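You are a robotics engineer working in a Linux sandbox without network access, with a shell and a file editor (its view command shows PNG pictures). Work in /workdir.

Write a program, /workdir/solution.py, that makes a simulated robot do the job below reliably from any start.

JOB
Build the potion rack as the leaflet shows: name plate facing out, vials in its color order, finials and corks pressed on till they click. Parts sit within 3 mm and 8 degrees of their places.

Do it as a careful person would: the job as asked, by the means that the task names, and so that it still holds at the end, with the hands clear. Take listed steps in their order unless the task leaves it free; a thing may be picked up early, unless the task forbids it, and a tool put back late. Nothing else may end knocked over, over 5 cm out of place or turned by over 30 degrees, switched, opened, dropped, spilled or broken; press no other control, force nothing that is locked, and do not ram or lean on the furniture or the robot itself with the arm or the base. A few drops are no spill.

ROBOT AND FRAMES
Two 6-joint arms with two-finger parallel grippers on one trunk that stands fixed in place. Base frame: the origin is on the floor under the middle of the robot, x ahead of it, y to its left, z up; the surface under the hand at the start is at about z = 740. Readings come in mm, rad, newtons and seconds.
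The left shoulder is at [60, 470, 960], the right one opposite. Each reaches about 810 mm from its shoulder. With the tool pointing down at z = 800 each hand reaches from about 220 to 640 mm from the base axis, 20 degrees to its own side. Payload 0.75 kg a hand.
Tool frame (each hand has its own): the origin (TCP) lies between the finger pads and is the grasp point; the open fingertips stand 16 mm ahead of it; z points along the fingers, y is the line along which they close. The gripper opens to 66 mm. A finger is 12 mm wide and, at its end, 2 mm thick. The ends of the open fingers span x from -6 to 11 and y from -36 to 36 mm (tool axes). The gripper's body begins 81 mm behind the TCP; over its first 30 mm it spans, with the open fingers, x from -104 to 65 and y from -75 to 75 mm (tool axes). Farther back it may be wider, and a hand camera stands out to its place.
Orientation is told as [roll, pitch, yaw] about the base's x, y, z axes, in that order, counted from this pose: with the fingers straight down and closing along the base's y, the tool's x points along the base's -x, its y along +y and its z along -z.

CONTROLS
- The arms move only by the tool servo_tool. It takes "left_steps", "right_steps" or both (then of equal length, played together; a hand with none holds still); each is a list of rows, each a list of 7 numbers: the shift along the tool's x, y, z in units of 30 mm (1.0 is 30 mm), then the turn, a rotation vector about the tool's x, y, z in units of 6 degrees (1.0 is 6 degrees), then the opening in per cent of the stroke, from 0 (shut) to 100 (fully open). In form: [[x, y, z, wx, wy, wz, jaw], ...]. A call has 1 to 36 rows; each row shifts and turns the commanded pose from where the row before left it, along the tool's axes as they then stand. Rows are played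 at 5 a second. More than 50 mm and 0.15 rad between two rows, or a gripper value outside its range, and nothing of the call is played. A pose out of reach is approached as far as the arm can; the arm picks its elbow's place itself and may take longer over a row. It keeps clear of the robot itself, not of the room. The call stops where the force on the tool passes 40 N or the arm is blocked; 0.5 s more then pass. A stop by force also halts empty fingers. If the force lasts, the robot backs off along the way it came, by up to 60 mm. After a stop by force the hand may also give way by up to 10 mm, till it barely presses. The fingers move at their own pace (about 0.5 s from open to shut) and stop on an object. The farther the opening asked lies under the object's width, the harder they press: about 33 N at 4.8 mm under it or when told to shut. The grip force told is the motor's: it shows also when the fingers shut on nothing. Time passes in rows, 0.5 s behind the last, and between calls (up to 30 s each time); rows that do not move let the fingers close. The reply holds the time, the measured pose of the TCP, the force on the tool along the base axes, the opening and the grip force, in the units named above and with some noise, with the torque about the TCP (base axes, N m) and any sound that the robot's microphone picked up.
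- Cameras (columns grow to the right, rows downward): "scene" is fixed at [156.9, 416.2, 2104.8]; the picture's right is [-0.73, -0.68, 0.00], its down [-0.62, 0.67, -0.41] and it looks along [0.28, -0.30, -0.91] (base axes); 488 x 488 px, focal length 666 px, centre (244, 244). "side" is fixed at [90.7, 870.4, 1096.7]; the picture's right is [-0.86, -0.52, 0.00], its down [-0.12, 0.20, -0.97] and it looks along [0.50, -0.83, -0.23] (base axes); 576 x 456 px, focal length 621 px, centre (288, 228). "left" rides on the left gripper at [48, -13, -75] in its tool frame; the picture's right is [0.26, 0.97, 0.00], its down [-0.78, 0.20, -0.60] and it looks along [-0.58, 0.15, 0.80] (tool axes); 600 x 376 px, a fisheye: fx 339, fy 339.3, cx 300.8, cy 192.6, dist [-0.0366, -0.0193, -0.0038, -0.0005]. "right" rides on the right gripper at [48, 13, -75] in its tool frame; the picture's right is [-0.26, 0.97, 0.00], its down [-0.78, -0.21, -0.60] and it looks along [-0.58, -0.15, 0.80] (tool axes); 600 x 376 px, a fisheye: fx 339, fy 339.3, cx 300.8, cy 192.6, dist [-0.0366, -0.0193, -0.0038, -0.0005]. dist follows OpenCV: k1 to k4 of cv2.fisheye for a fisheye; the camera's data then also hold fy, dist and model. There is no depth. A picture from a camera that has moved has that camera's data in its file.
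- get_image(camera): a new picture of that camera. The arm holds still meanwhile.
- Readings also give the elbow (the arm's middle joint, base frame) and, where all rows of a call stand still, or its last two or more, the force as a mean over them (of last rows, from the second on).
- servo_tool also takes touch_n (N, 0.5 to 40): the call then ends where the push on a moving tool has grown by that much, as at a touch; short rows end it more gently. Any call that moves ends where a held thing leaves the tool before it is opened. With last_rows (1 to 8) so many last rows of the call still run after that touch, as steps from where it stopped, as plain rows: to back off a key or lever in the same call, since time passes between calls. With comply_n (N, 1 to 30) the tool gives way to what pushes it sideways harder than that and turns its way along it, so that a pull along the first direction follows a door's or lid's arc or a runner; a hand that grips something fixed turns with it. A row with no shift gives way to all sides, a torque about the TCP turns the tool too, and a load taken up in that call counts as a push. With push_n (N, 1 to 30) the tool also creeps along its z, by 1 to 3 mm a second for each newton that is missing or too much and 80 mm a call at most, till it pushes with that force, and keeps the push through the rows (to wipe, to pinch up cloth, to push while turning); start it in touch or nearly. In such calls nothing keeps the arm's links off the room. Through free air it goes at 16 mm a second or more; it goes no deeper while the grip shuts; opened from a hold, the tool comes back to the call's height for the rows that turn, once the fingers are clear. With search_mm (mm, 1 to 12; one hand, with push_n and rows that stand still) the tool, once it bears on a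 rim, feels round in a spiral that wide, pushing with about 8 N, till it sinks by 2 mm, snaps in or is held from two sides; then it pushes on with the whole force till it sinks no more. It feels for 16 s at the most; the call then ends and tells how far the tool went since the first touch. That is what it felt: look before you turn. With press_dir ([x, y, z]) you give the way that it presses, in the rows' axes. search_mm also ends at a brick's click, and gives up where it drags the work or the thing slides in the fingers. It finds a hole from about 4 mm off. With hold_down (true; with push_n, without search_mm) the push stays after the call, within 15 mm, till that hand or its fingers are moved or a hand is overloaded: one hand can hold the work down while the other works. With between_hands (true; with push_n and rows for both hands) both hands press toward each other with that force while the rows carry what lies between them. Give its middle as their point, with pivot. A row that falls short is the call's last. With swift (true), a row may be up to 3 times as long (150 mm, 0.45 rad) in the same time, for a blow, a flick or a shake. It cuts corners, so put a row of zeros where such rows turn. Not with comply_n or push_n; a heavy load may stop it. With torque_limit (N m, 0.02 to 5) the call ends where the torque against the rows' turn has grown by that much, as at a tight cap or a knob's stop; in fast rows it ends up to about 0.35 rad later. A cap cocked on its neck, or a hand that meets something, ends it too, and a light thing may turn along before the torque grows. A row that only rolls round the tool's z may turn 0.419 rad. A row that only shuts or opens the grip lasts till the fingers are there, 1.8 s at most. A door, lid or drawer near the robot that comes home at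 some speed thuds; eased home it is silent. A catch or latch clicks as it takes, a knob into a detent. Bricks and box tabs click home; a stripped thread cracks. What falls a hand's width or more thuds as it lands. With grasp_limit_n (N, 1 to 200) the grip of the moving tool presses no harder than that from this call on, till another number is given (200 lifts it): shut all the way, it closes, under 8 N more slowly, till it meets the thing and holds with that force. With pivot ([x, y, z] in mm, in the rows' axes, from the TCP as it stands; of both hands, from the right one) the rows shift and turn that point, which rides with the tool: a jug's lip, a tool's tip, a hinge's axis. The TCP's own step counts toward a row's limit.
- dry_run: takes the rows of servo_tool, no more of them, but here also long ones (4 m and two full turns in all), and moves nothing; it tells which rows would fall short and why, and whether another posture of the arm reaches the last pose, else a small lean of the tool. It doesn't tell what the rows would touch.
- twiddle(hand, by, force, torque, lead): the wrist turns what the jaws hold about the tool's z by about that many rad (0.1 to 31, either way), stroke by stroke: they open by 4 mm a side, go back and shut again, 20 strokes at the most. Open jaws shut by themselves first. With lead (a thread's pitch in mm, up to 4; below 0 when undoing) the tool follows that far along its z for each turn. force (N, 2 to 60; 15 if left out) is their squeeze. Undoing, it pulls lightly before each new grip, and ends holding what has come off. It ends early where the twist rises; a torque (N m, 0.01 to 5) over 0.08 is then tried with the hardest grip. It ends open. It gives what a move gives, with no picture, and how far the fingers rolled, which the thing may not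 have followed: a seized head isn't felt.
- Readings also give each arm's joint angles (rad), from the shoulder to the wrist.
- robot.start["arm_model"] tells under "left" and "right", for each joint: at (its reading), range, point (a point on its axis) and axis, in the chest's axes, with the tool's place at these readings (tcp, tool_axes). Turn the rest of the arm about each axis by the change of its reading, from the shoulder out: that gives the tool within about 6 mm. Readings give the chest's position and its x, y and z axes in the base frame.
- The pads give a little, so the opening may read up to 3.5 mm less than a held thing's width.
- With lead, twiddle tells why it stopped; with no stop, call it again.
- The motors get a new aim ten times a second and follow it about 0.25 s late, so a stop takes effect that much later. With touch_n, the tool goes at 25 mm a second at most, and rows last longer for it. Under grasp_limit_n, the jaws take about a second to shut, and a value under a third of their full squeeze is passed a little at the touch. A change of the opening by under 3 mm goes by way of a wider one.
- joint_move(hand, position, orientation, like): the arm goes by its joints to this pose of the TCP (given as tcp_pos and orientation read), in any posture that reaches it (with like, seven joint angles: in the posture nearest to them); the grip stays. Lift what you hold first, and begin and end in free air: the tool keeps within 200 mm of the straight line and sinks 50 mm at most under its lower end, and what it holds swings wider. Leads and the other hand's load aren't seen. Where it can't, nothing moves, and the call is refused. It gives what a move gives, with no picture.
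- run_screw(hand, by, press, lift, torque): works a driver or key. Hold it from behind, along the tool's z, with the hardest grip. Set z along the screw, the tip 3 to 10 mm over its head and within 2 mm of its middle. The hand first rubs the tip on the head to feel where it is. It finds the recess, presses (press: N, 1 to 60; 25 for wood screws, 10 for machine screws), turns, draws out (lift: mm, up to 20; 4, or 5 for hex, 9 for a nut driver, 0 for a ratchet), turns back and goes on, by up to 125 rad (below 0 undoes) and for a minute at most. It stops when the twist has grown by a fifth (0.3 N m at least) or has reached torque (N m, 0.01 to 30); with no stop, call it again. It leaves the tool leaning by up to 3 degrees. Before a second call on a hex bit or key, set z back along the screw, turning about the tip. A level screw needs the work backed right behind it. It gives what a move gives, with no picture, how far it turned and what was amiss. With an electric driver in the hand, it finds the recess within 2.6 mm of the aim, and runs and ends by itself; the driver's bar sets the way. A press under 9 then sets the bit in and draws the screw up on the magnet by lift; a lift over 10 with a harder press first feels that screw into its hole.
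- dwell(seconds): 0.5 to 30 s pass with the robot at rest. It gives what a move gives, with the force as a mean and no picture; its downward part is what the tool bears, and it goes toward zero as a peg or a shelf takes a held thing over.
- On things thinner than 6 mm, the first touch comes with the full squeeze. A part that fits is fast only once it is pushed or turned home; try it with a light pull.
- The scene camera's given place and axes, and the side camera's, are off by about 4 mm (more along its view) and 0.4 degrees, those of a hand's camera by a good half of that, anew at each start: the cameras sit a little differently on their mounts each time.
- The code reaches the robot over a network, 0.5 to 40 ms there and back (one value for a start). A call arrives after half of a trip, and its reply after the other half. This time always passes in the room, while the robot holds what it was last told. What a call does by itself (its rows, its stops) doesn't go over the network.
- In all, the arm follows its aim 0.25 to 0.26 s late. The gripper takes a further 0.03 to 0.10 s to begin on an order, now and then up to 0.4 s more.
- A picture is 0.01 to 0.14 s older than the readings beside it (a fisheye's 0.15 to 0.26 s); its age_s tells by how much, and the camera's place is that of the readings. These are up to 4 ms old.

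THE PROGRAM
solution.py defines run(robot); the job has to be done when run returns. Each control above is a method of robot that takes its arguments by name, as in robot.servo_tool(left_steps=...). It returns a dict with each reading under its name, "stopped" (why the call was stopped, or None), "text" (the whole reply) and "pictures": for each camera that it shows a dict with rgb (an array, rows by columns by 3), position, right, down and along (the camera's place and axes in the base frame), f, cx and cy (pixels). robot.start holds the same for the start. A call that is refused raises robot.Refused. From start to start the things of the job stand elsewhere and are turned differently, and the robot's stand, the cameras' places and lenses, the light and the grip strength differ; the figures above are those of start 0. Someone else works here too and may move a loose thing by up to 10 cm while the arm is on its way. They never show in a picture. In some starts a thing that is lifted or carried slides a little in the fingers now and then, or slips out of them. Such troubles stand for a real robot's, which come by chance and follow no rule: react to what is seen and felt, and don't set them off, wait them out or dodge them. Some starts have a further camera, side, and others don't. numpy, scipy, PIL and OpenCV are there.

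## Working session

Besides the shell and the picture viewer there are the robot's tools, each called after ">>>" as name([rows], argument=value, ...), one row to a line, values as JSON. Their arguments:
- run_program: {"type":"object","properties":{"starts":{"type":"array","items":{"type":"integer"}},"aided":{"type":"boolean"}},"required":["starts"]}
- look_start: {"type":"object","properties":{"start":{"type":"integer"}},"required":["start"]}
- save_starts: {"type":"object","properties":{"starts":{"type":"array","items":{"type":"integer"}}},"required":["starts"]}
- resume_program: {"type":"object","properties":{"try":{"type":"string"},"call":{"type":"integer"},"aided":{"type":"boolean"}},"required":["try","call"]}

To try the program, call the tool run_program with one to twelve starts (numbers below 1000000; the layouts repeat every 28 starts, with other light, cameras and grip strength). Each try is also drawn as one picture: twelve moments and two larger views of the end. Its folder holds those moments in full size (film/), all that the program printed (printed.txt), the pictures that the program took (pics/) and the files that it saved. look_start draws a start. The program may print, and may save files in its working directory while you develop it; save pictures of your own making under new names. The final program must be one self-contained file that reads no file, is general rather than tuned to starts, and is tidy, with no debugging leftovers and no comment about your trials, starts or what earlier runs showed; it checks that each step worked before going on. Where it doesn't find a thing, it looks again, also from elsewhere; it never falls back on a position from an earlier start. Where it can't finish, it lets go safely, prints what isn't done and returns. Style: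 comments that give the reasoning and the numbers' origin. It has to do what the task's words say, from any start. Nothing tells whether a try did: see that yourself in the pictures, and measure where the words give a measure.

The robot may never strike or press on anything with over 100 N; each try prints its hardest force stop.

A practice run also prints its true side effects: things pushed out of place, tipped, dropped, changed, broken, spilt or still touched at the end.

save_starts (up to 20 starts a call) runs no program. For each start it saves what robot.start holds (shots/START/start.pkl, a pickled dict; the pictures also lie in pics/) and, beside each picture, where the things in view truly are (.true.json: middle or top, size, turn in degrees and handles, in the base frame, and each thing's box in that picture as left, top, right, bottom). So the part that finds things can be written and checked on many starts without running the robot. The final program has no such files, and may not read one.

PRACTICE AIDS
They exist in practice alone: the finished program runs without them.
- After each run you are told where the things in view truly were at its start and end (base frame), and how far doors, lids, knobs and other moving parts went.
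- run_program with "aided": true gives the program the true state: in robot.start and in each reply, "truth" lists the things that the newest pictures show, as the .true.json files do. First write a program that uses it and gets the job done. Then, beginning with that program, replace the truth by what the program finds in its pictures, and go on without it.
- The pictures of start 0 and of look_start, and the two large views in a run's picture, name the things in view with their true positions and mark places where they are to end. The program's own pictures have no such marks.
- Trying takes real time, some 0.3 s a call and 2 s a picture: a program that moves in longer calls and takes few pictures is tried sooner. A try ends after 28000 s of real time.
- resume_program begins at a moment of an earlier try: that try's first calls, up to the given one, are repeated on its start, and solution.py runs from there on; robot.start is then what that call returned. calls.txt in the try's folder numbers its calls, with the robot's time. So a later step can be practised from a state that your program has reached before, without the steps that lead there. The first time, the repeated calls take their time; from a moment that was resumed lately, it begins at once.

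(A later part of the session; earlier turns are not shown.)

```bash
cd /workdir && cat src/30_vision.py src/35_find.py
```

```text
# ---------------------------------------------------------------------------------------------
# Pictures, and fitting known shapes to their edges
# ---------------------------------------------------------------------------------------------

def interpolate(image, pixels):
    flat = pixels.reshape(len(pixels), -1, 2).astype(np.float32)
    return cv2.remap(image, flat, None, cv2.INTER_LINEAR, borderMode=cv2.BORDER_REPLICATE).reshape(
        *pixels.shape[:-1], -1)


class View:
    """A picture with its lens; T is the camera's pose (x right, y down, z along the view)."""

    def __init__(self, picture):
        self.rgb = picture['rgb'].astype(np.float32)
        u, _, vt = np.linalg.svd(np.array([picture['right'], picture['down'], picture['along']], float).T)
        self.T = pose(picture['position'], u @ vt)
        self.focal = np.array([picture['f'], picture.get('fy', picture['f'])])
        self.middle = np.array([picture['cx'], picture['cy']]) - 0.5     # to array indices
        self.size = np.array(self.rgb.shape[1::-1])
        self.angles = np.linspace(0, 1.35, 2000)                         # off the axis, past any corner
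        self.radii = np.tan(self.angles)
        if picture.get('model') == 'fisheye':
            self.radii = self.angles * np.polyval([*picture['dist'][::-1], 1], self.angles ** 2)
        self.own = []       # the hand's own fingers and load, which hide things

    @property
    def eye(self):
        return self.T[:3, 3]

    def colours(self):
        return Colours(self)

    def moved(self, M):
        other = copy.copy(self)
        other.T, other.own = M @ self.T, [t.at(M @ t.T) for t in self.own]
        return other

    def project(self, points):
        c = apply(inverse(self.T), points)
        r = norm(c[..., :2]) + 1e-9
        scale = np.interp(np.arctan2(r, c[..., 2]), self.angles, self.radii) / r
        return c[..., :2] * scale[..., None] * self.focal + self.middle

    def rays(self, pixels):
        m = (pixels - self.middle) / self.focal
        r = norm(m) + 1e-9
        a = np.interp(r, self.radii, self.angles)
        return np.concatenate([m * (np.sin(a) / r)[..., None], np.cos(a)[..., None]], -1) @ self.T[:3, :3].T

    def inside(self, pixels, border=3):
        """Within the picture, whose corners are black from 340 px off its middle."""
        return ((pixels > border) & (pixels < self.size - 1 - border)).all(-1) & (norm(pixels - self.middle) < 335)

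    def sample(self, pixels):
        return interpolate(self.rgb, pixels)

    def balance(self, things):
        """Undo the exposure and the colour cast, by the mat, or by the table if no mat is in view."""
        pixels = np.mgrid[4:self.size[0]:8, 4:self.size[1]:8].reshape(2, -1).T.astype(float)
        expected, seen = trace([*things, *self.own], self.eye, self.rays(pixels))[1], self.sample(pixels)
        warmth = np.log((seen[:, 0] + 1) / (seen[:, 2] + 1))
        for colour, plausible in ((MAT.lit, warmth < 0.25), (TABLE.lit, warmth > 0.3)):
            shown = (norm(expected - colour) < 1) & plausible & (seen[:, 1] > 80)
            if shown.sum() > 25:
                self.rgb = self.rgb * (colour / np.median(seen[shown], 0)).astype(np.float32)
                return


def probe(view, movers, scenery, pivot, reach):
    """Look across each visible edge of the movers for the change of colour that belongs there.

    Returns for each edge point: how it moves (px) with the movers' shift and turn, and how well
    the picture fits (about 1 for a full edge) at every half pixel up to `reach` to both sides.
    """
    samples = []
    for thing in movers:
        for shape in thing.looks:
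            s = shape.edges(apply(inverse(thing.T), view.eye))
            samples.append(np.c_[apply(thing.T, s[:, :3]), s[:, 3:] @ thing.T[:3, :3].T])
    samples = np.vstack(samples)
    samples = samples[view.inside(view.project(samples[:, :3]))]
    things = [*movers, *scenery, *view.own]
    sight = samples[:, :3] - view.eye
    samples = samples[trace(things, view.eye, unit(sight))[0] > norm(sight) - 2]
    points, pixels = samples[:, :3], view.project(samples[:, :3])
    # Samples that crowd into the same two pixels would count the same evidence again.
    first = np.unique(np.rint(pixels / 2) @ (1, 1000), return_index=True)[1]
    points, pixels = points[first], pixels[first]
    along = unit(view.project(points + 0.1 * samples[first, 3:]) - pixels)
    across = np.c_[-along[:, 1], along[:, 0]]
    sides = pixels + np.array([-2.2, -0.3, 0.3, 2.2])[:, None, None] * across
    _, colours, which = trace(things, view.eye, view.rays(sides.reshape(-1, 2)))
    colours, which = colours.reshape(4, -1, 3), which.reshape(4, -1)
    step = colours[2] - colours[1]
    # Keep edges that are strong, the more so if only the shading makes them, and that stand alone:
    # the lens blurs two within 2 px into one.
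    keep = norm(step) > np.where(which[1] == which[2], 48, 25)
    keep &= np.maximum(norm(colours[0] - colours[1]), norm(colours[2] - colours[3])) < 0.4 * norm(step)
    points, pixels, along, across, step = (a[keep] for a in (points, pixels, along, across, step))
    offsets = np.arange(-reach - 1, reach + 1.1, 0.5)
    if not keep.any():
        return np.zeros((0, 6)), np.zeros((0, len(offsets) - 4)), np.zeros(0), pixels
    path = pixels[:, None] + offsets[:, None] * across[:, None]
    seen = sum(view.sample(path + side * along[:, None]) for side in (-1.2, 0, 1.2)) / 3
    change = seen[:, 4:] - seen[:, :-4]
    match = np.einsum('ijk,ik->ij', change, unit(step))
    match *= np.clip((match / (norm(change) + 2) - 0.4) * 5, 0, 1) * view.inside(path[:, 2:-2], 1)
    # The blur leaves about half of a step within 2 px; shadows dim both sides alike.
    light = np.clip(seen.mean((1, 2)) / colours[1:3, keep].mean((0, 2)), 0.4, 1)
    match /= (0.5 * np.minimum(norm(step), 110) * light)[:, None]
    gradient = np.stack([((view.project(points + 0.05 * e) - pixels) * across).sum(1) / 0.05 for e in np.eye(3)], 1)
    # Edges show 0.18 px inside their darker side.
    bias = -0.18 * np.sign(step.sum(1))
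    return np.c_[gradient, np.cross(points - pivot, gradient)], match, bias, pixels


class Fit:
    """The motion of the movers that best explains the edges in the views.

    cov is how far they may be off, as shift and turn about the pivot. Afterwards M is the motion,
    share the part of the edge points that were found, and info what the edges tell of the pose.
    """

    def __init__(self, views, movers, scenery, pivot, cov):
        self.views, self.movers, self.scenery, self.pivot = views, movers, scenery, np.asarray(pivot, float)
        self.cov, self.prior = cov, np.linalg.inv(cov)
        self.step, self.info, self.share, self.count = np.zeros(6), np.zeros((6, 6)), 0.0, 0
        slopes = self.look(1)[0]
        if len(slopes) < 6:
            return
        doubt = np.percentile(norm(slopes @ np.linalg.cholesky(cov)), 80)
        reach = 2.5 * doubt
        while reach > 4:
            self.search(int(min(reach, 70)) + 2, reach / (2.5 * doubt))
            reach = min(reach, 70) / 3
        for window in (2.0, 1.2, 1.0):
            self.refine(window)

    @property
    def M(self):
        return motion(self.step, self.pivot)

    def look(self, reach):
        moved = [t.at(self.M @ t.T) for t in self.movers]
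        found = [probe(v, moved, self.scenery, self.pivot + self.step[:3], reach) for v in self.views]
        return [np.concatenate(column) for column in zip(*found)]

    def search(self, reach, scale):
        """A random search that narrows round its best poses, on ever less blurred matches."""
        slopes, match = self.look(reach)[:2]
        if len(slopes) < 6:
            return
        rng = np.random.default_rng(0)
        some = rng.permutation(len(slopes))[:350]
        slopes, match = slopes[some].astype(np.float32), np.minimum(match[some], 0.7).astype(np.float32)
        root = np.linalg.cholesky(self.cov).T * scale
        trials = np.vstack([np.zeros(6), rng.standard_normal((int(60 * reach), 6)) @ root])
        for blur in np.maximum(reach / np.array([5, 8, 13, 20]), 1):
            soft = cv2.GaussianBlur(cv2.dilate(match, np.ones((1, int(blur) | 1), np.uint8)), (0, 1), blur)
            soft[:, [0, -1]] = 0
            index = np.clip(2 * (trials.astype(np.float32) @ slopes.T + reach) + 0.5, 0, soft.shape[1] - 1)
            total = trials + self.step
            score = (soft[np.arange(len(soft)), index.astype(int)].sum(1)
                     - 0.002 * len(soft) * ((total @ self.prior) * total).sum(1))
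            best = trials[np.argsort(-score)[:30]]
            noise = rng.standard_normal((600, 30)) @ (best - best.mean(0)) / 9 + rng.standard_normal((600, 6)) @ root / 20
            trials = np.vstack([best, best[rng.integers(0, 30, 600)] + noise])
        self.step = self.step + trials[0]

    def refine(self, window):
        """Least squares on the nearest strong edge of each point, with strays weighted down."""
        slopes, match, bias, self.pixels = self.look(5)
        if len(slopes) < 6:
            self.share = self.count = 0
            return
        offsets = np.arange(-4.5, 4.6, 0.5)
        left, mid, right = match[:, :-2], match[:, 1:-1], match[:, 2:]
        peaks = np.where((mid >= left) & (mid > right) & (mid > 0.15), np.minimum(mid, 1), 0)
        i, j = np.arange(len(mid)), (peaks * np.exp(-0.5 * (offsets / (1.5 * window)) ** 2)).argmax(1)
        bend = np.minimum(left[i, j] - 2 * mid[i, j] + right[i, j], -1e-6)
        gap = offsets[j] + np.clip(0.25 * (left[i, j] - right[i, j]) / bend, -0.5, 0.5) - bias
        change = np.zeros(6)
        for _ in range(6):
            # Neighbouring points err alike, so each counts as if it were good to 1 px only.
            weight = np.minimum(2 * peaks[i, j], 1) / (1 + ((gap - slopes @ change) / window) ** 2) ** 2
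            self.info = slopes.T @ (weight[:, None] * slopes)
            change = np.linalg.solve(self.info + self.prior, slopes.T @ (weight * gap) - self.prior @ self.step)
        self.step = self.step + change
        self.found = (peaks[i, j] > 0) & (abs(gap - slopes @ change) < 1.2)
        self.count, self.share = int(self.found.sum()), float(self.found.mean())


def find_board(picture):
    """The robot's base frame in the world, from a fixed camera; None if the board isn't seen.

    Seen from straight above, the blue-grey mat with its wooden bars is a pattern that the warm
    table has nowhere else. That is matched at every turn, and then the edges are fitted.
    """
    view, cell = View(picture), 5.0

    def plan(x, y):
        return np.stack([*np.meshgrid(np.arange(*x, cell), np.arange(*y, cell), indexing='ij')], -1)

    places = plan((100, 1000), (-700, 700))
    seen = view.sample(view.project(np.dstack([places, np.full(places.shape[:2], MAT_Z)])))
    cold = np.log((seen[..., 2] + 5) / (seen[..., 0] + 5))
    cold = np.where(seen.mean(-1) > 60, cold, -0.35)         # the dark arms tell nothing
    patch, matches = plan((-250, 251), (-400, 401)), []
    for yaw in np.arange(-30, 31, 3) * DEG:
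        points = np.c_[patch.reshape(-1, 2), np.full(patch[..., 0].size, MAT_Z - 0.5)] @ rot_z(yaw)
        mat = WORK_MAT.distance(points) < 0
        for thing in (BASE, RAIL, *HOLDERS):
            low, high = apply(thing.T, thing.shapes[0].corners[[0, 2]])[:, :2]
            mat &= ~((points[:, :2] > low) & (points[:, :2] < high)).all(1)
        score = cv2.matchTemplate(cold.astype(np.float32), mat.reshape(patch.shape[:2]).astype(np.float32),
                                  cv2.TM_CCOEFF_NORMED)
        i, j = np.unravel_index(score.argmax(), score.shape)
        matches.append((score[i, j], yaw, *(places[i, j] - patch[0, 0])))
    _, yaw, x, y = max(matches)
    base = inverse(pose((x, y, 0), rot_z(yaw)))
    view = view.moved(base)
    view.balance([*FIXTURES, BASE])
    fit = Fit([view], [*FIXTURES, BASE], [RAIL], (0, 0, MAT_Z), spread((12, 12, 0), (0, 0, 2 * DEG)))
    return inverse(fit.M) @ base if fit.share > 0.3 else None


# ---------------------------------------------------------------------------------------------
# Finding loose parts by their colours
# ---------------------------------------------------------------------------------------------

class Colours:
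    """A view at half its resolution, to weigh where it shows a material that nothing known explains."""

    def __init__(self, view):
        self.tints = tint(cv2.resize(view.rgb, None, fx=0.5, fy=0.5, interpolation=cv2.INTER_AREA))
        self.rays = view.rays(np.indices(self.tints.shape[:2])[::-1].reshape(2, -1).T * 2 + 0.5).astype(np.float32)
        self.eye, self.own, self.known = view.eye, view.own, {}

    def likelihood(self, material):
        if material not in self.known:
            self.known[material] = material.likelihood(self.tints)
        return self.known[material]

    def drawn(self, thing):
        """The pixels that show a thing, how far it is there, and whether dark (a shaded side, a hole)."""
        if thing not in self.known:
            depth, colour, _ = trace([thing], self.eye, self.rays)
            pixels = np.nonzero(np.isfinite(depth))[0]
            dark = (colour[pixels].sum(1) < 260) & isinstance(thing.looks[0], Block)
            self.known[thing] = pixels, depth[pixels].astype(np.float32), dark
        return self.known[thing]

    def evidence(self, material, things):
        """Per pixel: +1 for the material to -1 against it, and the distance to the known things."""
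        materials = [CLUTTER, *(thing.material for thing in (*things, *self.own))]
        layers = np.zeros((3, len(self.rays)), np.float32) + np.float32([[5000], [0], [0]])
        for index, (pixels, depth, dark) in enumerate(map(self.drawn, (*things, *self.own)), 1):
            front = depth < layers[0, pixels]
            layers[:, pixels[front]] = depth[front], dark[front], np.full(front.sum(), index)
        depth, dark, which = layers.reshape(3, *self.tints.shape[:2])
        which = which.astype(int)
        shown = {m: np.array([n is m for n in materials], np.float32)[which] for m in materials}
        shown[DARK_WOOD] = np.maximum(shown.get(DARK_WOOD, 0), dark)
        known = sum(cv2.dilate(where, np.ones((3, 3))) * self.likelihood(m) for m, where in shown.items())
        other = sum(0.15 * self.likelihood(m) for m in (CLUTTER, *POTIONS.values()) if m is not material)
        own = self.likelihood(material)
        own, known, other = np.array([own, known, other]) / (own + known + other)
        # At a thing's border the colours mix; such pixels speak neither for it nor against it.
        value = own - known - other * (1 - cv2.dilate(own, np.ones((3, 3))))
        # The leaflet has the kit's own colours printed on it.
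        return np.dstack([np.minimum(value, 1 - 0.8 * shown.get(PAPER, 0)), cv2.erode(depth, np.ones((2, 2)))])


@functools.cache
def outlines(shape, count=60):
    """For each 6 degrees between a lathe's axis and the eye: points that evenly cover its outline,
    with the eye towards +x, and that outline's area."""
    middle, size = shape.corners.mean(0), norm(np.ptp(shape.corners, axis=0))
    scatter = (np.outer(np.arange(4000), (0.754878, 0.569840)) % 1 - 0.5) * size
    points, areas = [], []
    for R in map(rot_y, np.arange(0, 181, 6) * DEG):
        eye = middle + 2000 * R[:, 2]
        rays = unit(middle + scatter @ R[:, :2].T - eye)
        depth = shape.hit(eye, rays, UP)[0]
        hits = np.nonzero(np.isfinite(depth))[0]
        points.append(eye + rays[hits[:count]] * depth[hits[:count], None])
        areas.append(size ** 2 * len(hits) / len(rays))
    return np.array(points), np.array(areas)


def resting_height(part, centres, axes, middle, things):
    """The height of a round part's point `middle` when the part is let down onto the fixtures."""
    z, r = part.shapes[0].profile[1:-1].T
    rims = centres[..., None, :] + (z - middle[2])[:, None] * axes[..., None, :]
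    return centres[..., 2] + (ground(rims, things) + r * norm(axes[..., None, :2]) - rims[..., 2]).max(-1)


class Hunt:
    """Looks for one kind of round part in some views, in front of the known things."""

    def __init__(self, part, views, things):
        self.part, self.things = part, things
        self.views = [(view, view.colours.evidence(part.material, things)) for view in views]
        self.look = part.looks[0]
        self.middle = self.look.corners.mean(0)

    @staticmethod
    def weigh(view, evidence, points):
        """The evidence at these points, and its weight: none where hidden, less from afar."""
        pixels, distance = view.project(points), norm(points - view.eye)
        value, depth = np.moveaxis(interpolate(evidence, (pixels - 0.5) / 2), -1, 0)
        return value, (view.inside(pixels) & (depth > distance - 8)) * np.minimum((250 / distance) ** 2, 1.5)

    def support(self, centres, axes, views=None):
        """For each pose: the area (mm^2) that speaks for it less that against it, and the sum of both."""
        points, areas = outlines(self.look)
        total = np.zeros((2, len(centres)))
        for view, evidence in views or self.views:
            sight = unit(view.eye - centres)
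            index = np.arccos(np.clip((sight * axes).sum(1), -1, 1)) / (6 * DEG)
            side = unit(np.cross(axes, sight) + 1e-9)
            frames = np.stack([np.cross(side, axes), side, axes], 1)
            value, weight = self.weigh(view, evidence,
                                       centres[:, None] + (points[np.rint(index).astype(int)] - self.middle) @ frames)
            total += np.interp(index, np.arange(len(areas)), areas) * (np.array([value, abs(value)]) * weight).mean(2)
        return total

    def agreement(self, thing):
        """From +1, where all that is seen of the thing has its colour, to -1; and how many views' worth is seen."""
        gain, seen = self.support(apply(thing.T, [self.middle]), thing.axis[None])[:, 0]
        return gain / (seen + 1e-9), seen / outlines(self.look)[1].mean()

    def seeds(self, count, around=None, within=np.inf):
        """The most promising places, on the ground or (for tall parts) a little over it."""
        places = np.stack(np.meshgrid(np.arange(TABLE_EDGE, 300, 4), np.arange(-520, 521, 4), indexing='ij'), -1)
        floor = ground(places, self.things)
        scores, layers = [], [np.dstack([places, floor + h]) for h in {12, max(12, self.middle[2])}]
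        for points in layers:
            value, weight = np.moveaxis([self.weigh(*view, points) for view in self.views], 1, 0)
            scores.append(cv2.GaussianBlur((value * weight).sum(0) / (weight.sum(0) + 0.4), (0, 0), 1))
        score, points = np.max(scores, 0), np.choose(np.argmax(scores, 0)[..., None], layers)
        score[norm(places - (0 if around is None else around[:2])) > within] = -1
        peaks = (score == cv2.dilate(score, np.ones((7, 7)))) & (score > 0)
        points = points[peaks][np.argsort(-score[peaks])]
        return points[np.min([thing.distance(points) for thing in self.things], 0) > 2][:count]

    def pose_near(self, seed):
        """The best pose near a place, with its score: chains of random steps climb from several guesses.
        The first chain stays upright and the second on its head."""
        rng, length = np.random.default_rng(0), np.ptp(self.look.corners[:, 2])
        views = sorted(self.views, key=lambda view: -self.weigh(*view, seed + 15 * np.eye(3))[1].sum())[:6]

        def score(centres, axes):
            """Lifts the poses out of the ground. One that floats counts for less: it has to lie on some part."""
            rest = resting_height(self.part, centres, axes, self.middle, self.things)
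            centres[..., 2] = np.maximum(centres[..., 2], rest - 0.5)
            gain, seen = self.support(centres.reshape(-1, 3), axes.reshape(-1, 3), views).reshape(2, *rest.shape)
            # A slanting pose bends to the picture's flaws, so it has to be clearly better than a standing one.
            return gain - seen * (0.04 * np.clip(centres[..., 2] - rest - 1, 0, 6) + 0.06 * (axes[..., 2] < 1))

        axes = unit(rng.standard_normal((400, 3)) * (1, 1, 0.6))
        centres = seed + axes * rng.uniform(-0.4, 0.4, (400, 1)) * length + rng.normal(0, 2.5, (400, 3))
        centres[::2, 2] = TABLE_Z
        best = np.argsort(-score(centres, axes))[:5]
        centres, axes = np.vstack([seed, seed, centres[best]]), np.vstack([UP, -UP, axes[best]])
        for turn, size in enumerate(np.geomspace(4, 0.4, 12)):
            noise = rng.standard_normal((2, len(axes), 24, 3)) * size * np.linspace(0, 1.3, 24)[:, None]
            trials, leans = centres[:, None] + noise[0], unit(axes[:, None] + noise[1] * 2.5 / length)
            trials[:2, :, 2], leans[:2] = TABLE_Z, np.array([[UP], [-UP]])
            scores = score(trials, leans)
            pick = np.arange(len(axes)), scores.argmax(1)
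            centres, axes, scores = trials[pick], leans[pick], scores[pick]
            if turn == 4:       # the worst free chain goes on from the best one, end for end
                worst, top = 2 + scores[2:].argmin(), 2 + scores[2:].argmax()
                centres[worst], axes[worst] = centres[top], -axes[top]
        scores[1] += 0.05 * abs(scores[1]) if self.part.kind == 'cork' else -np.inf
        k = scores.argmax()
        R = turn_onto(UP, axes[k])
        thing = self.part.at(pose(centres[k] + 0.5 * (k < 2) * UP - R @ self.middle, R))
        return scores[k], self.neck_up(thing) if thing.kind in POTIONS and k > 1 else thing

    def neck_up(self, vial):
        """The potion looks the same from both ends. The clear neck is the end that is higher,
        that isn't inside something else, and that shows greener than what lies beside it."""
        other = vial.at(vial.T @ pose(2 * self.middle, rot_y(np.pi)))
        votes = []
        for thing in (vial, other):
            neck, sums = apply(thing.T, np.outer(np.linspace(72, 86, 8), UP)), np.zeros(2)
            for view, evidence in self.views:
                side = unit(np.cross(thing.axis, view.eye - neck[0]))
                points = neck[:, None] + np.outer((-19, -16, -7, -3, 3, 7, 16, 19), side)
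                warmth = tint(view.sample(view.project(points)))[..., 0]
                weight = self.weigh(view, evidence, points)[1].min() * norm(np.cross(thing.axis, unit(view.eye - neck[0])))
                beside = [np.median(warmth[:, :2]), np.median(warmth[:, 6:])]
                if abs(beside[0] - beside[1]) < 0.04:
                    sums += weight * np.array([np.clip(np.mean(beside) - np.median(warmth[:, 2:6]), -0.05, 0.08), 1])
            room = min(t.distance(neck).min() for t in self.things)
            votes.append(sums[0] / (sums[1] + 0.5) / 0.02 + 6 * thing.axis[2] + 0.4 * min(room - 5, 0))
        return (vial, other)[np.argmax(votes)]


def sharpened(thing, views, things):
    """The thing with its pose fitted to the edges in the views; one that stands stays standing."""
    stands = abs(thing.axis[2]) > 0.9999
    fit = Fit(views, [thing], things, thing.centre,
              spread((1.5, 1.5, 0), 0) if stands else spread(1.2, 1.5 / thing.radius))
    return thing.at(fit.M @ thing.T) if fit.share > 0.4 else thing


def find_parts(wanted, views, things, around=None, within=np.inf):
    """As many of the wanted round parts as the views clearly show, besides the known things."""
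    found = []
    for part, count in collections.Counter(wanted).items():
        hunt = Hunt(part, views, [*things, *found])
        guesses = sorted(map(hunt.pose_near, hunt.seeds(count + 2, around, within)), key=lambda guess: -guess[0])
        for _, thing in guesses:
            # What is taken explains its pixels, so that they can't count for a second guess.
            agreement, seen = hunt.agreement(thing)
            apart = all(t.distance(thing.centre) > 3 for t in hunt.things)
            if count and apart and agreement > 0.2 and seen > 0.5:
                near = sorted(views, key=lambda view: -Hunt.weigh(view, dict(hunt.views)[view], thing.centre[None])[1])
                found.append(sharpened(thing, near[:3], hunt.things))
                hunt, count = Hunt(part, views, [*things, *found]), count - 1
    return found


def find_leaflet(views):
    """The leaflet's pose: its margin is white, and the table just in front of it and beside it is not."""
    rim = np.array([(0, y, 3) for y in range(-200, 201, 20)]
                   + [(0, y, z) for y in (-206, 206) for z in range(10, 200, 15)], float)
    beyond = np.where(rim[:, 2:] > 5, rim * (1, 219 / 206, 1), rim - (8, 0, 4))
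    rng, best = np.random.default_rng(0), np.zeros((1, 3))
    maps = [(view, view.colours.evidence(PAPER, [*FIXTURES, BASE, *BASKETS])) for view in views]
    for size in np.geomspace(1, 0.03, 9):
        trials = best[rng.integers(0, len(best), 500)] + size * rng.standard_normal((500, 3)) * (30, 50, 8 * DEG)
        poses = [motion(np.r_[x, y, 0, 0, 0, yaw], LEAFLET.T[:3, 3]) @ LEAFLET.T for x, y, yaw in trials]
        score = 0
        for sign, points in ((1, rim), (-1, beyond)):
            points = np.array([apply(T, points) for T in poses])
            for view in maps:
                value, weight = Hunt.weigh(*view, points)
                score += sign * (value * (weight > 0)).sum(1)
        best = trials[np.argsort(-score)[:15]]
    return LEAFLET.at(poses[score.argmax()])
```

```bash
cd /workdir && cat src/10_shapes.py dev/hooks.py tmp/build.py; ls runs | tail -12; ls runs/017_start13
```

```text
# ---------------------------------------------------------------------------------------------
# Shapes. Each can be hit by rays, list its edges and tell a point's distance, in its own frame.
# ---------------------------------------------------------------------------------------------

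def tint(rgb):
    """Red and blue against green, and brightness, as logarithms; the 25 calms the grain of dark pixels."""
    rgb = np.asarray(rgb, np.float32) + 25
    return np.log(np.stack([rgb[..., 0] / rgb[..., 1], rgb[..., 2] / rgb[..., 1], rgb.mean(-1)], -1))


class Material:
    """`lit` is its RGB lit from above, `usual` its median RGB over all sides. `spreads` are the
    standard deviations of its tint: along its hue, across its hue, and in brightness."""

    def __init__(self, lit, usual, spreads):
        self.lit, self.mean, self.spreads = np.array(lit, float), tint(usual), np.float32(spreads)
        a, b = unit(self.mean[:2])
        self.axes = np.float32([[a, -b, 0], [b, a, 0], [0, 0, 1]])

    def likelihood(self, tints):
        """Student's densities, whose long tails allow for shadows and glints.
        Haze and grain of a few levels of RGB blur the hue the more, the darker the pixel."""
        variances = self.spreads ** 2 + np.exp(-2 * tints[..., 2:]) * np.float32([4, 1.2, 0]) ** 2
        z = ((tints - self.mean) @ self.axes) ** 2 / variances
        return 1 / (np.sqrt(variances.prod(-1)) * (1 + (z[..., 0] + z[..., 1]) / 6) ** 4 * (1 + z[..., 2] / 3) ** 2)


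class Block:
    """A box, or a wedge where `top` gives other x and y spans for its upper face.

    holes are (x, y, radius, depth) and slots (x span, y span), both in the upper face.
    pitch is the distance between edge samples, or None where the edges are not to be matched.
    """

    def __init__(self, x, y, z, material, top=None, holes=(), slots=(), pitch=4.0):
        self.material, self.holes, self.slots, self.z = material, holes, slots, z
        rings = [np.array([(a[i], b[j], h) for i, j in ((0, 0), (1, 0), (1, 1), (0, 1))], float)
                 for (a, b), h in zip(((x, y), top or (x, y)), z)]
        self.corners = np.vstack(rings)
        low, high = rings
        sides = unit(np.cross(np.roll(low, -1, 0) - low, high - low))
        self.normals = np.vstack([sides, -UP, UP])
        self.levels = np.r_[(sides * low).sum(1), -z[0], z[1]]
        lines = [(low[i], high[i]) for i in range(4)]
        for sx, sy in slots:
            rings.append(np.array([(sx[i], sy[j], z[1]) for i, j in ((0, 0), (1, 0), (1, 1), (0, 1))], float))
        lines += [(ring[i - 1], ring[i]) for ring in rings for i in range(4)]
        curves = [line_samples(a, b, pitch) for a, b in lines if pitch]
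        curves += [circle_samples((hx, hy, z[1]), r, 20 if r > 10 else 14) for hx, hy, r, _ in holes]
        self.samples = np.vstack(curves) if curves else np.zeros((0, 6))

    def edges(self, eye):
        return self.samples

    def hit(self, eye, rays, up):
        slope = rays @ self.normals.T
        t = (self.levels - self.normals @ eye) / np.where(abs(slope) < 1e-9, 1e-9, slope)
        entry = np.where(slope < 0, t, -np.inf)
        face, near = entry.argmax(1), entry.max(1)
        found = (near > 0) & (near < np.where(slope > 0, t, np.inf).min(1))
        light = shade(self.normals @ up)[face]
        at = eye[:2] + np.where(found, near, 0)[:, None] * rays[:, :2]
        drift = rays[:, :2] / np.maximum(-rays[:, 2:], 1e-3)
        for x, y, radius, depth in self.holes:
            inside = (face == 5) & (norm(at - (x, y)) < radius)
            floor = inside & (norm(at + depth * drift - (x, y)) < radius)
            light = np.where(floor, 0.85 if depth < 4 else 0.5, np.where(inside, 0.4, light))
            if depth >= self.z[1] - self.z[0]:
                found &= ~floor
        for x, y in self.slots:
            inside = (face == 5) & (at[:, 0] > x[0]) & (at[:, 0] < x[1]) & (at[:, 1] > y[0]) & (at[:, 1] < y[1])
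            light = np.where(inside, 0.3, light)
        return np.where(found, near, np.inf), light[:, None] * self.material.lit

    def distance(self, points):
        out = points @ self.normals.T - self.levels
        gap = norm(np.maximum(out, 0)) + np.minimum(out.max(-1), 0)
        for x, y, radius, depth in self.holes:
            floor = self.z[1] - depth if depth < self.z[1] - self.z[0] else -np.inf
            gap = np.maximum(gap, np.minimum(radius - norm(points[..., :2] - (x, y)), points[..., 2] - floor))
        return gap

    def shell(self, pitch):
        """Points all over the surface."""
        c = self.corners[[0, 4, 3, 7, 1, 5, 2, 6]].reshape(2, 2, 2, 3)
        steps = [np.linspace(0, 1, int(norm(np.diff(c, axis=k)).mean() / pitch) + 2) for k in range(3)]
        mix = np.array([w for w in itertools.product(*steps) if {0, 1} & set(w)])
        return np.einsum('ni,nj,nk,ijkd->nd', *(np.c_[1 - w, w] for w in mix.T), c)


class Lathe:
    """A turned solid about z, from its profile of (z, radius) pairs, bottom to top."""

    def __init__(self, profile, material):
        self.material = material
        self.profile = np.array([(profile[0][0], 0), *profile, (profile[-1][0], 0)], float)
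        z, r = self.profile.T
        self.corners = np.array(list(itertools.product((-r.max(), r.max()), (-r.max(), r.max()), (z[0], z[-1]))))
        self.rims = np.vstack([circle_samples((0, 0, h), radius, int(8 + 2 * radius))
                               for h, radius in profile if radius > 1])
        self.z0, self.r0, self.dz, self.dr = z[:-1], r[:-1], np.diff(z), np.diff(r)

    def edges(self, eye):
        """The rims, and on each cone the two lines along which the line of sight grazes it."""
        curves = [self.rims]
        for z, r, dz, dr in zip(self.z0, self.r0, self.dz, self.dr):
            graze = (r + dr / dz * (eye[2] - z)) / (norm(eye[:2]) + 1e-9) if dz > 0 else 1
            if abs(graze) < 1:
                for a in np.arctan2(eye[1], eye[0]) + np.arccos(graze) * np.array([-1, 1]):
                    out = np.array([np.cos(a), np.sin(a), 0])
                    curves.append(line_samples(out * r + UP * z, out * (r + dr) + UP * (z + dz), 1.5))
        return np.vstack(curves)

    def hit(self, eye, rays, up):
        # Each piece of the profile is taken as a cone: ray and cone meet at the roots of a quadratic.
        dz = np.maximum(self.dz, 1e-3)
        k = self.dr / dz
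        radius, growth = self.r0 + k * (eye[2] - self.z0), rays[:, 2:] * k
        a = (rays[:, :2] ** 2).sum(1)[:, None] - growth ** 2
        b = (rays[:, :2] @ eye[:2])[:, None] - radius * growth
        square = b * b - a * (eye[:2] @ eye[:2] - radius ** 2)
        t = (-b - np.sqrt(np.maximum(square, 0))) / np.where(abs(a) < 1e-12, 1e-12, a)
        along = (eye[2] + t * rays[:, 2:] - self.z0) / dz
        t = np.where((square > 0) & (t > 0) & (along >= 0) & (along <= 1), t, np.inf)
        piece, near = t.argmin(1), t.min(1)
        outward = unit(eye[:2] + np.minimum(near, 1e4)[:, None] * rays[:, :2])
        normals = unit(np.c_[outward, -k[piece]])
        return near, shade(normals @ up)[:, None] * self.material.lit

    def distance(self, points):
        z, r = points[..., 2:] - self.z0, norm(points[..., :2])[..., None] - self.r0
        along = np.clip((z * self.dz + r * self.dr) / (self.dz ** 2 + self.dr ** 2 + 1e-9), 0, 1)
        gap = np.hypot(z - along * self.dz, r - along * self.dr).min(-1)
        inside = norm(points[..., :2]) < np.interp(points[..., 2], *self.profile.T, left=0, right=0)
        return np.where(inside, -gap, gap)

    def shell(self, pitch):
        z, r = self.profile[1:-1].T
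        return np.vstack([circle_samples((0, 0, h), np.interp(h, z, r), 10)[:, :3]
                          for h in np.linspace(z[0], z[-1], int(np.ptp(z) / pitch) + 2)])


def shade(upness):
    """The light comes from above: upright faces show a good half of a level face's brightness."""
    return np.clip(0.58 + 0.42 * upness, 0.4, 1)


def line_samples(a, b, pitch):
    """Points along a line, each with its direction."""
    n = max(1, int(norm(b - a) / pitch))
    return np.c_[a + np.outer((np.arange(n) + 0.5) / n, b - a), np.tile(unit(b - a), (n, 1))]


def circle_samples(centre, radius, n):
    a = np.arange(n) * 2 * np.pi / n
    return np.c_[centre + radius * np.c_[np.cos(a), np.sin(a), 0 * a], -np.sin(a), np.cos(a), 0 * a]


class Thing:
    """Shapes at a pose T. `looks` is what the cameras see of it, where that differs (glass)."""

    def __init__(self, kind, shapes, T=np.eye(4), looks=None):
        self.kind, self.shapes, self.T = kind, shapes, T
        self.looks = shapes if looks is None else looks
        self.material = self.looks[0].material
        self.corners = np.vstack([s.corners for s in shapes])
        self.middle = (self.corners.min(0) + self.corners.max(0)) / 2
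        self.radius = norm(self.corners - self.middle).max()

    @property
    def centre(self):
        return apply(self.T, self.middle)

    @property
    def axis(self):
        return self.T[:3, 2]

    def at(self, T):
        other = copy.copy(self)
        other.T = T
        return other

    def distance(self, points):
        local = apply(inverse(self.T), points)
        return np.min([s.distance(local) for s in self.shapes], 0)


def gaps(points, things, far=25.0):
    """How far each point is from the nearest of the things, or `far` if it is farther."""
    flat = points.reshape(-1, 3)
    found, low, high = np.full(len(flat), far), flat.min(0), flat.max(0)
    for thing in things:
        corners = apply(thing.T, thing.corners)
        a, b = corners.min(0) - far, corners.max(0) + far
        if (a < high).all() and (b > low).all():
            near = np.nonzero(flat[:, 2] < b[2])[0]
            for k in (1, 0):
                near = near[(flat[near, k] > a[k]) & (flat[near, k] < b[k])]
            found[near] = np.minimum(found[near], thing.distance(flat[near]))
    return found.reshape(points.shape[:-1])


def trace(things, eye, rays):
    """For each ray: how far it gets, the colour that it meets and the index of that thing."""
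    depth, which = np.full(len(rays), np.inf), np.full(len(rays), -1)
    colour = np.tile(CLUTTER.lit, (len(rays), 1))
    for index, thing in enumerate(things):
        towards = thing.centre - eye
        near = np.nonzero(norm(towards - (rays @ towards)[:, None] * rays) < thing.radius)[0]
        for shape in thing.looks if len(near) else ():
            t, c = shape.hit(apply(inverse(thing.T), eye), rays[near] @ thing.T[:3, :3], thing.T[2, :3])
            first = t < depth[near]
            depth[near[first]], colour[near[first]], which[near[first]] = t[first], c[first], index
    return depth, colour, which
# ---- dev hooks: logging, state dumps, resume
import pickle,time,os,traceback,sys
np.set_printoptions(precision=2,suppress=True,linewidth=200)
CFG=dict(steps=None,resume=None,stop=None); CFG.update(globals().get('DEV',{}))
class Spy:
    def __init__(s,robot,n=0): s.r=robot; s.start=robot.start; s.Refused=robot.Refused; s.n=n; s.real=0; s.t=0; s.truth=robot.start.get('truth')
    def __getattr__(s,name):
        if name.startswith('__'): raise AttributeError(name)
        def call(**k):
            t=time.time(); r=getattr(s.r,name)(**k); s.n+=1; s.real+=time.time()-t; s.t=r.get('t',s.t)
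            if r.get('truth'): s.truth=r['truth']
            x=[l for l in r['text'].split('\n') if l and not l.startswith(('left','right','chest','t:'))]
            if x and name!='get_image': note('TEXT',' | '.join(x)[:300])
            pickle.dump(dict(n=s.n,name=name,args=k,r={a:b for a,b in r.items() if a!='pictures'}),F['calls'])
            if name=='servo_tool' and 'cell' in F:
                for a in F['cell'].arms:
                    if a.side+'_steps' not in k and norm(np.subtract(r[a.side+'_tcp_pos'],a.read[:3,3]))>4: note('NUDGED',a.side,np.subtract(r[a.side+'_tcp_pos'],a.read[:3,3]))
            return r
        return call
F={}; ALL_STEPS=list(STEPS.values())
def fmt(a):
    if isinstance(a,np.ndarray) and a.shape==(6,): return '[%.1f %.1f %.1f | %.1f %.1f %.1f]'%(*a[:3],*a[3:]/DEG)
    if isinstance(a,(list,np.ndarray)) and np.shape(a)==(3,) and not isinstance(a[0],str): return '[%.1f %.1f %.1f]'%tuple(a)
    return '%.2f'%a if isinstance(a,float) else str(a)
def brief(t): return (t.kind,t.T)
def note(*a,fit=None):
    if 'log' not in F: return
    s=' '.join(map(fmt,a))
    if fit:
        s+=' fit#%d %s share %.2f n %d %s'%(F['nfit'],[getattr(v,'n',0) for v in fit.views],fit.share,fit.count,fmt(fit.step)); F['nfit']+=1
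        pickle.dump(dict(tag=a[0],views=[dict(n=v.n,side=v.side,T=v.T,own=[brief(t) for t in v.own],opening=v.opening) for v in fit.views],movers=[brief(t) for t in fit.movers],scenery=[brief(t) for t in fit.scenery if t not in FIXTURES and t not in BASKETS],openings=[b.opening for b in F['cell'].arms],pivot=fit.pivot,cov=fit.cov,step=fit.step),F['fits']); F['fits'].flush()
    if a[0]=='measure' and fit: s+=' in hand '+fmt((inverse(F['arm']().tool())@fit.M@fit.movers[0].T)[:3,3])
    if a[0] in('is','left','confirm','gripped','set') and F['spy'].truth and F.get('kind'):
        c=F['cell']; p=F['part']() or fit and fit.movers[0].at(fit.M@fit.movers[0].T); O=-c.base[:3,3]; F['O']=np.array([np.round((O[0]-30)/50)*50+30,np.round((O[1]-35)/50)*50+35,0])
        if p:
            t=min([t for t in F['spy'].truth if p.kind in t['name']] or F['spy'].truth,key=lambda t:norm(np.array(t['centre'])-F['O']-p.centre)); s+=' | est-true %s tilt %d'%(fmt(p.centre-np.array(t['centre'])+F['O']),t['tilt'])
    print('%4d %5.0f %s'%(F['spy'].n,F['spy'].t,s),file=F['log'],flush=True)
_look=Arm.look
def look(self,rack,scenery):
    before=self.tool(); R0=rack.T; v=_look(self,rack,scenery); a,b=v.fits; v.n=F['spy'].n; v.side=self.side; v.opening=self.opening
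    d=difference(self.tool(),before)
    if not v.sure or norm(d[:3])>2.5 or norm(rack.T[:3,3]-R0[:3,3])>1 or any(f.count>40 and f.share<.7 for f in v.fits): note('  look',self.side,'board %.2f n %d rack %.2f n %d'%(a.share,a.count,b.share,b.count),d,'slid',rack.T[:3,3]-R0[:3,3])
    pickle.dump(dict(n=v.n,side=v.side,T=v.T,own=[brief(t) for t in v.own],opening=v.opening,errors=self.errors,q=self.q,share=a.share,count=a.count,rshare=b.share,rcount=b.count,rack=rack.T),F['views']); F['views'].flush()
    return v
Arm.look=look
def tilt_of(T): return '%s h%d t%d'%(fmt(T[:3,3]),np.arctan2(T[1,2],T[0,2])/DEG,np.arccos(-T[2,2])/DEG)
def dump(cell):
    arms=[{k:(brief(v) if k=='load' and v else v) for k,v in a.__dict__.items() if k not in('robot','reply','other')} for a in cell.arms]
    pickle.dump(dict(n=F['spy'].n,base=cell.base,arms=arms,leaflet=[t.T for t in cell.furniture if t.kind=='leaflet'],rack=(cell.rack.T,cell.rack.doubt,[brief(t) for t in cell.rack.built]),**{k:[brief(t) for t in getattr(cell,k)] for k in('loose','lost')}),F['states']); F['states'].flush()
def unpickle(f):
    f=open(f,'rb')
    while True:
        try: yield pickle.load(f)
        except (EOFError,pickle.UnpicklingError): return
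def restore(st,robot=None):
    K={**ROUND,'rail':RAIL,'plate':PLATE}; cell=Cell.__new__(Cell); cell.robot=robot; cell.base=st['base']; cell.arms=[]
    for d in st['arms']:
        a=Arm.__new__(Arm); a.__dict__.update(d); a.robot=robot; a.load=d['load'] and K[d['load'][0]].at(d['load'][1]); cell.arms.append(a)
    for a in cell.arms:
        if not hasattr(a,'offset'):
            m=np.array((47.7,-12.6*a.sign,-74.9)); d=a.nominal_mount[:3,3]-m; a.offset=FINGERS_DOWN@d; a.nominal_mount=shifted(a.nominal_mount,-d); a.errors[9:12]+=d; a.sounds=[]
            a.doubt[:9,:9]+=np.diag([(.2*DEG)**2]*6+[4]*3)
    cell.arms[0].other,cell.arms[1].other=cell.arms[::-1]
    cell.furniture=[*BASKETS,TRUNK.at(cell.base),*[LEAFLET.at(T) for T in st['leaflet']]]
    for k in('loose','lost'): setattr(cell,k,[K[kind].at(T) for kind,T in st[k]])
    cell.rack=Rack(); cell.rack.T,cell.rack.doubt,b=st['rack']; cell.rack.built=[[s.part for S in ALL_STEPS for s in S if s.part.kind==kind and norm(s.part.T[:3,3]-T[:3,3])<8][0] for kind,T in b]
    return cell
_plan=plan
def plan(cell,parts,seats):
    dump(cell); t=time.process_time()
    if CFG['stop'] and CFG['stop'](cell): raise SystemExit
    leg=_plan(cell,parts,seats)
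    F['arm']=lambda:leg.arm; F['kind']=leg.part.kind; F['part']=lambda: leg.arm.held if leg.arm.load else None
    note('== PLAN',leg.part.kind,leg.part.centre,'tilt %d'%(angle_between(leg.part.axis,UP)/DEG),leg.arm.side,'cost %.1f'%leg.cost,'pick',tilt_of(leg.pick),'put',tilt_of(leg.put),'SEAT' if leg.site.seat else 'spot','%.1fs'%(time.process_time()-t))
    return leg
_recover=recover
def recover(cell,leg):
    note('!! SETBACK',sys.exc_info()[1]); F['setbacks']=F.get('setbacks',0)+1
    if F['setbacks']>CFG.get('setbacks',3): raise SystemExit
    _recover(cell,leg); note('   recovered; lost',[t.kind for t in cell.lost])
_Cell=Cell.__init__
def init(self,*a): _Cell(self,*a); F['cell']=self
Cell.__init__=init
_run=run
def run(robot):
    t0=time.time(); r=CFG['resume']
    F.update(log=open('log.txt','w'),nfit=0,spy=Spy(robot,r[1] if r else 0),**{k:open(k+'.pkl','wb') for k in('fits','views','states','calls')})
    if CFG['steps']:
        for k in list(STEPS):
            if not any(w in k for w in CFG['steps']): del STEPS[k]
    try:
        if r:
            F['cell']=cell=restore([s for s in unpickle(f'/workdir/runs/{r[0]}/states.pkl') if s['n']==r[1]][0],F['spy'])
            for a in cell.arms: a.note(robot.start)
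            cell.arms[0].sounds=cell.arms[1].sounds; build(cell)
            for arm in cell.arms: cell.park(arm)
        else: _run(F['spy'])
    except SystemExit: print('exit')
    except Exception: traceback.print_exc(file=sys.stdout)
    finally:
        if 'cell' in F: dump(F['cell']); print('built',len(F['cell'].rack.built),end=' ')
        print('calls',F['spy'].n,'sim %d real %d (robot %d) cpu %d'%(F['spy'].t,time.time()-t0,F['spy'].real,time.process_time()))
        for f in F.values():
            if hasattr(type(f),'close'): f.close()
import glob,sys
out=''.join(open(f).read() for f in sorted(glob.glob('/workdir/src/*.py')))
if sys.argv[1]=='final': out=''.join(l for l in out.splitlines(True) if not l.rstrip().endswith('#dev'))
else: out+='\n\nDEV=dict(%s)\n'%sys.argv[1]+open('/workdir/dev/hooks.py').read()+''.join(open(f).read() for f in sys.argv[2:])
compile(out,'solution.py','exec'); open('/workdir/solution.py','w').write(out); print(len(out.splitlines()),'lines')
014_start4
014_start6
015_start3
016_start3
017_start0
017_start12
017_start13
017_start14
017_start17
017_start21
017_start22
017_start5
calls.pkl
calls.txt
film
film.png
fits.pkl
log.txt
pics
printed.txt
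solution.py
states.pkl
views.pkl
```

```bash
cd /workdir && grep -v "  look" runs/017_start13/log.txt | awk '/PLAN red/,/PLAN yellow/' | cut -c1-200; echo ......; grep -v "  look" runs/017_start13/log.txt | awk '/PLAN blue/,/SETB/' | head -30 | cut -c1-200
```

```text
 203   350 == PLAN red [-165.6 354.0 784.0] tilt 0 left cost 0.1 pick [-164.5 355.4 812.3] h49 t7 put [0.1 85.2 838.3] h-48 t7 SEAT 0.2s
 205   356 confirm red fit#26 [205] share 0.62 n 48 [-0.5 1.1 0.0 | -0.0 0.0 0.0] | est-true [-0.1 1.1 0.0] tilt 0
 206   359 at [0.4 1.4 0.8 | -0.1 -0.0 0.2]
 207   360 gripped 24.70 | est-true [0.2 0.6 -0.4] tilt 2
 215   378 measure red 2 fit#27 [213, 215] share 0.81 n 123 [-0.7 0.1 0.9 | -0.5 0.6 0.0] in hand [12.0 -1.4 69.2]
 215   378 is [-3.1 0.0 59.5 | -0.2 0.9 -0.0] rack [-1.3 0.4 0.0 | -0.0 -0.0 -0.1] | est-true [-0.5 -0.4 0.5] tilt 2
 218   382 hover 0.8 [0.1 -0.7 0.1 | -0.5 -0.2 0.8]
 219   385 slid [6.7 2.0 -0.4] [-5.5 5.4 0.6]
 220   386 dip [9.8 2.0 -1.1] [3.0 -1.8 9.2] False
 225   392 measure red 2 fit#28 [223, 225] share 0.85 n 136 [-0.1 0.5 0.8 | -0.4 0.0 -0.0] in hand [13.1 -1.5 70.3]
 225   392 is [9.4 2.1 47.9 | -4.9 2.9 -0.0] rack [-0.8 0.4 -0.0 | -0.0 0.0 -0.1] | est-true [-0.0 -0.7 0.6] tilt 6
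 226   395 hover 0.7 [0.7 -0.2 0.4 | -0.0 -0.0 0.2]
 227   397 slid [-0.6 -3.2 -3.8] [2.0 -1.8 1.1]
 228   398 dip [-1.7 -1.5 -10.5] [-3.2 4.1 -0.1] True
 229   402 down [0.8 -0.9 2.0 | -0.2 0.1 -0.3] [-1.1 -0.3 2.3]
 230   403 press 3 [0.2 -0.1 -0.8 | -0.2 0.1 -0.1] [2.5 -2.1 10.0]
 235   407 measure red 2 fit#29 [234, 235] share 0.76 n 57 [-0.2 0.1 0.0 | 0.3 0.5 0.0] in hand [14.2 -1.8 70.3]
 235   407 is [-0.6 0.0 -0.2 | 0.2 0.5 -0.0] rack [-1.3 -0.2 -0.0 | -0.0 0.0 -0.0] | est-true [-0.5 -0.3 0.8] tilt 1
 239   410 left red rack [-1.2 -0.4 -0.0 | 0.0 0.0 0.2] fit#30 [238, 239] share 0.72 n 83 [0.6 0.9 -0.5 | 0.1 0.5 0.0] | est-true [0.2 0.4 0.5] tilt 0
 239   410 == PLAN yellow [-115.8 15.9 795.0] tilt 0 left cost 0.5 pick [-115.4 16.3 823.5] h49 t14 put [-1.1 42.1 838.5] h-66 t14 SEAT 0.2s
......
 302   513 == PLAN blue [54.8 214.4 795.0] tilt 0 left cost 3.6 pick [48.3 209.9 819.3] h34 t37 put [-2.1 -35.2 834.3] h-80 t37 SEAT 0.2s
 305   525 confirm blue fit#39 [305] share 0.49 n 35 [0.4 -0.5 0.0 | -0.0 0.0 0.0] | est-true [0.2 -0.2 0.0] tilt 0
 306   528 at [-0.7 0.5 -0.7 | -0.0 0.2 -0.1]
 307   529 gripped 24.50 | est-true [-0.2 -0.6 -0.1] tilt 1
 313   547 measure blue 1 fit#40 [313] share 0.89 n 71 [-0.2 0.1 0.3 | 0.9 0.2 -0.0] in hand [-34.3 0.4 57.2]
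 313   547 is [-1.5 0.0 56.6 | 1.1 0.8 0.0] rack [-1.0 0.4 -0.0 | 0.0 0.0 0.1] | est-true [0.1 -0.4 0.6] tilt 1
 313   547 !! SETBACK the blue has slipped too far in the fingers
 325   580 == PLAN blue [53.4 212.4 795.0] tilt 0 left cost 3.8 pick [55.4 214.6 823.0] h-108 t0 put [-111.0 0.0 823.0] h0 t0 spot 1.0s
 327   586 confirm blue fit#41 [327] share 0.39 n 30 [0.3 0.6 0.0 | -0.0 0.0 0.0] | est-true [0.7 -0.1 0.0] tilt 0
 328   589 at [-1.3 1.1 -1.1 | 0.4 0.5 -0.1]
 329   590 gripped 24.50 | est-true [-0.1 0.6 -0.8] tilt 1
 335   606 measure blue 1 fit#42 [335] share 0.90 n 72 [-1.4 -0.1 0.7 | 0.0 0.4 0.0] in hand [4.6 -1.1 69.1]
 335   606 is [-2.9 3.9 2.3 | 0.5 0.4 0.0] | est-true [-0.6 -0.5 1.3] tilt 1
 338   610 set [-0.4 1.7 1.3 | 0.3 -0.1 -0.2] [-4.1 6.9 1.2] | est-true [-0.4 -1.1 1.3] tilt 1
 340   614 == PLAN blue [-114.4 1.9 796.3] tilt 0 right cost 0.2 pick [-113.5 5.8 823.8] h-102 t7 put [-1.9 -46.6 837.5] h75 t7 SEAT 0.2s
 343   622 confirm blue fit#43 [343] share 0.50 n 31 [0.8 -0.6 -0.0 | 0.0 0.0 0.0] | est-true [1.4 -1.7 1.3] tilt 0
 344   625 at [0.9 -0.1 1.2 | -0.1 -0.2 -0.1]
 345   626 gripped 24.70 | est-true [0.2 -1.9 0.8] tilt 2
 353   648 measure blue 2 fit#44 [351, 353] share 0.88 n 146 [-0.3 -1.9 -0.1 | 0.8 -0.8 -0.0] in hand [-5.0 1.3 70.8]
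 353   648 is [-1.1 -2.0 56.1 | 0.5 -0.4 0.0] rack [-0.9 0.4 -0.0 | -0.0 0.0 0.1] | est-true [-0.2 0.0 0.1] tilt 1
 354   650 hover 0.9 [-0.9 -0.9 -0.6 | -0.1 0.1 0.1]
 355   652 slid [1.0 -1.5 -2.3] [-5.8 -3.3 0.2]
 356   654 dip [-0.9 -2.1 -11.6] [-5.5 -4.3 -0.6] True
 357   658 down [0.0 0.9 1.6 | -0.1 -0.1 0.2] [0.3 1.0 2.9]
 358   659 press 3 [-0.2 0.5 -0.7 | 0.0 0.1 0.3] [-5.7 -5.2 5.7]
 364   666 measure blue 2 fit#45 [362, 364] share 0.85 n 69 [0.2 0.7 -0.1 | -0.6 0.2 0.0] in hand [-5.8 1.1 72.8]
 364   666 is [0.0 -0.4 -0.7 | -0.5 0.4 -0.0] rack [-1.0 0.2 -0.0 | -0.0 0.0 0.1] | est-true [-0.5 0.1 0.3] tilt 0
 368   669 left blue rack [-1.2 0.4 -0.0 | -0.0 0.0 0.1] fit#46 [367, 368] share 0.79 n 88 [0.2 -0.5 -0.9 | -0.3 0.8 0.0] | est-true [-0.9 -0.1 0.1] tilt 0
 368   669 == PLAN purple [-149.0 252.8 795.0] tilt 0 left cost 3.5 pick [-147.1 255.1 823.0] h-108 t0 put [-117.0 0.0 823.0] h0 t0 spot 1.0s
 370   675 confirm purple fit#47 [370] share 0.38 n 27 [0.2 1.1 -0.0 | -0.0 0.0 -0.0] | est-true [0.2 0.9 -0.0] tilt 0
```

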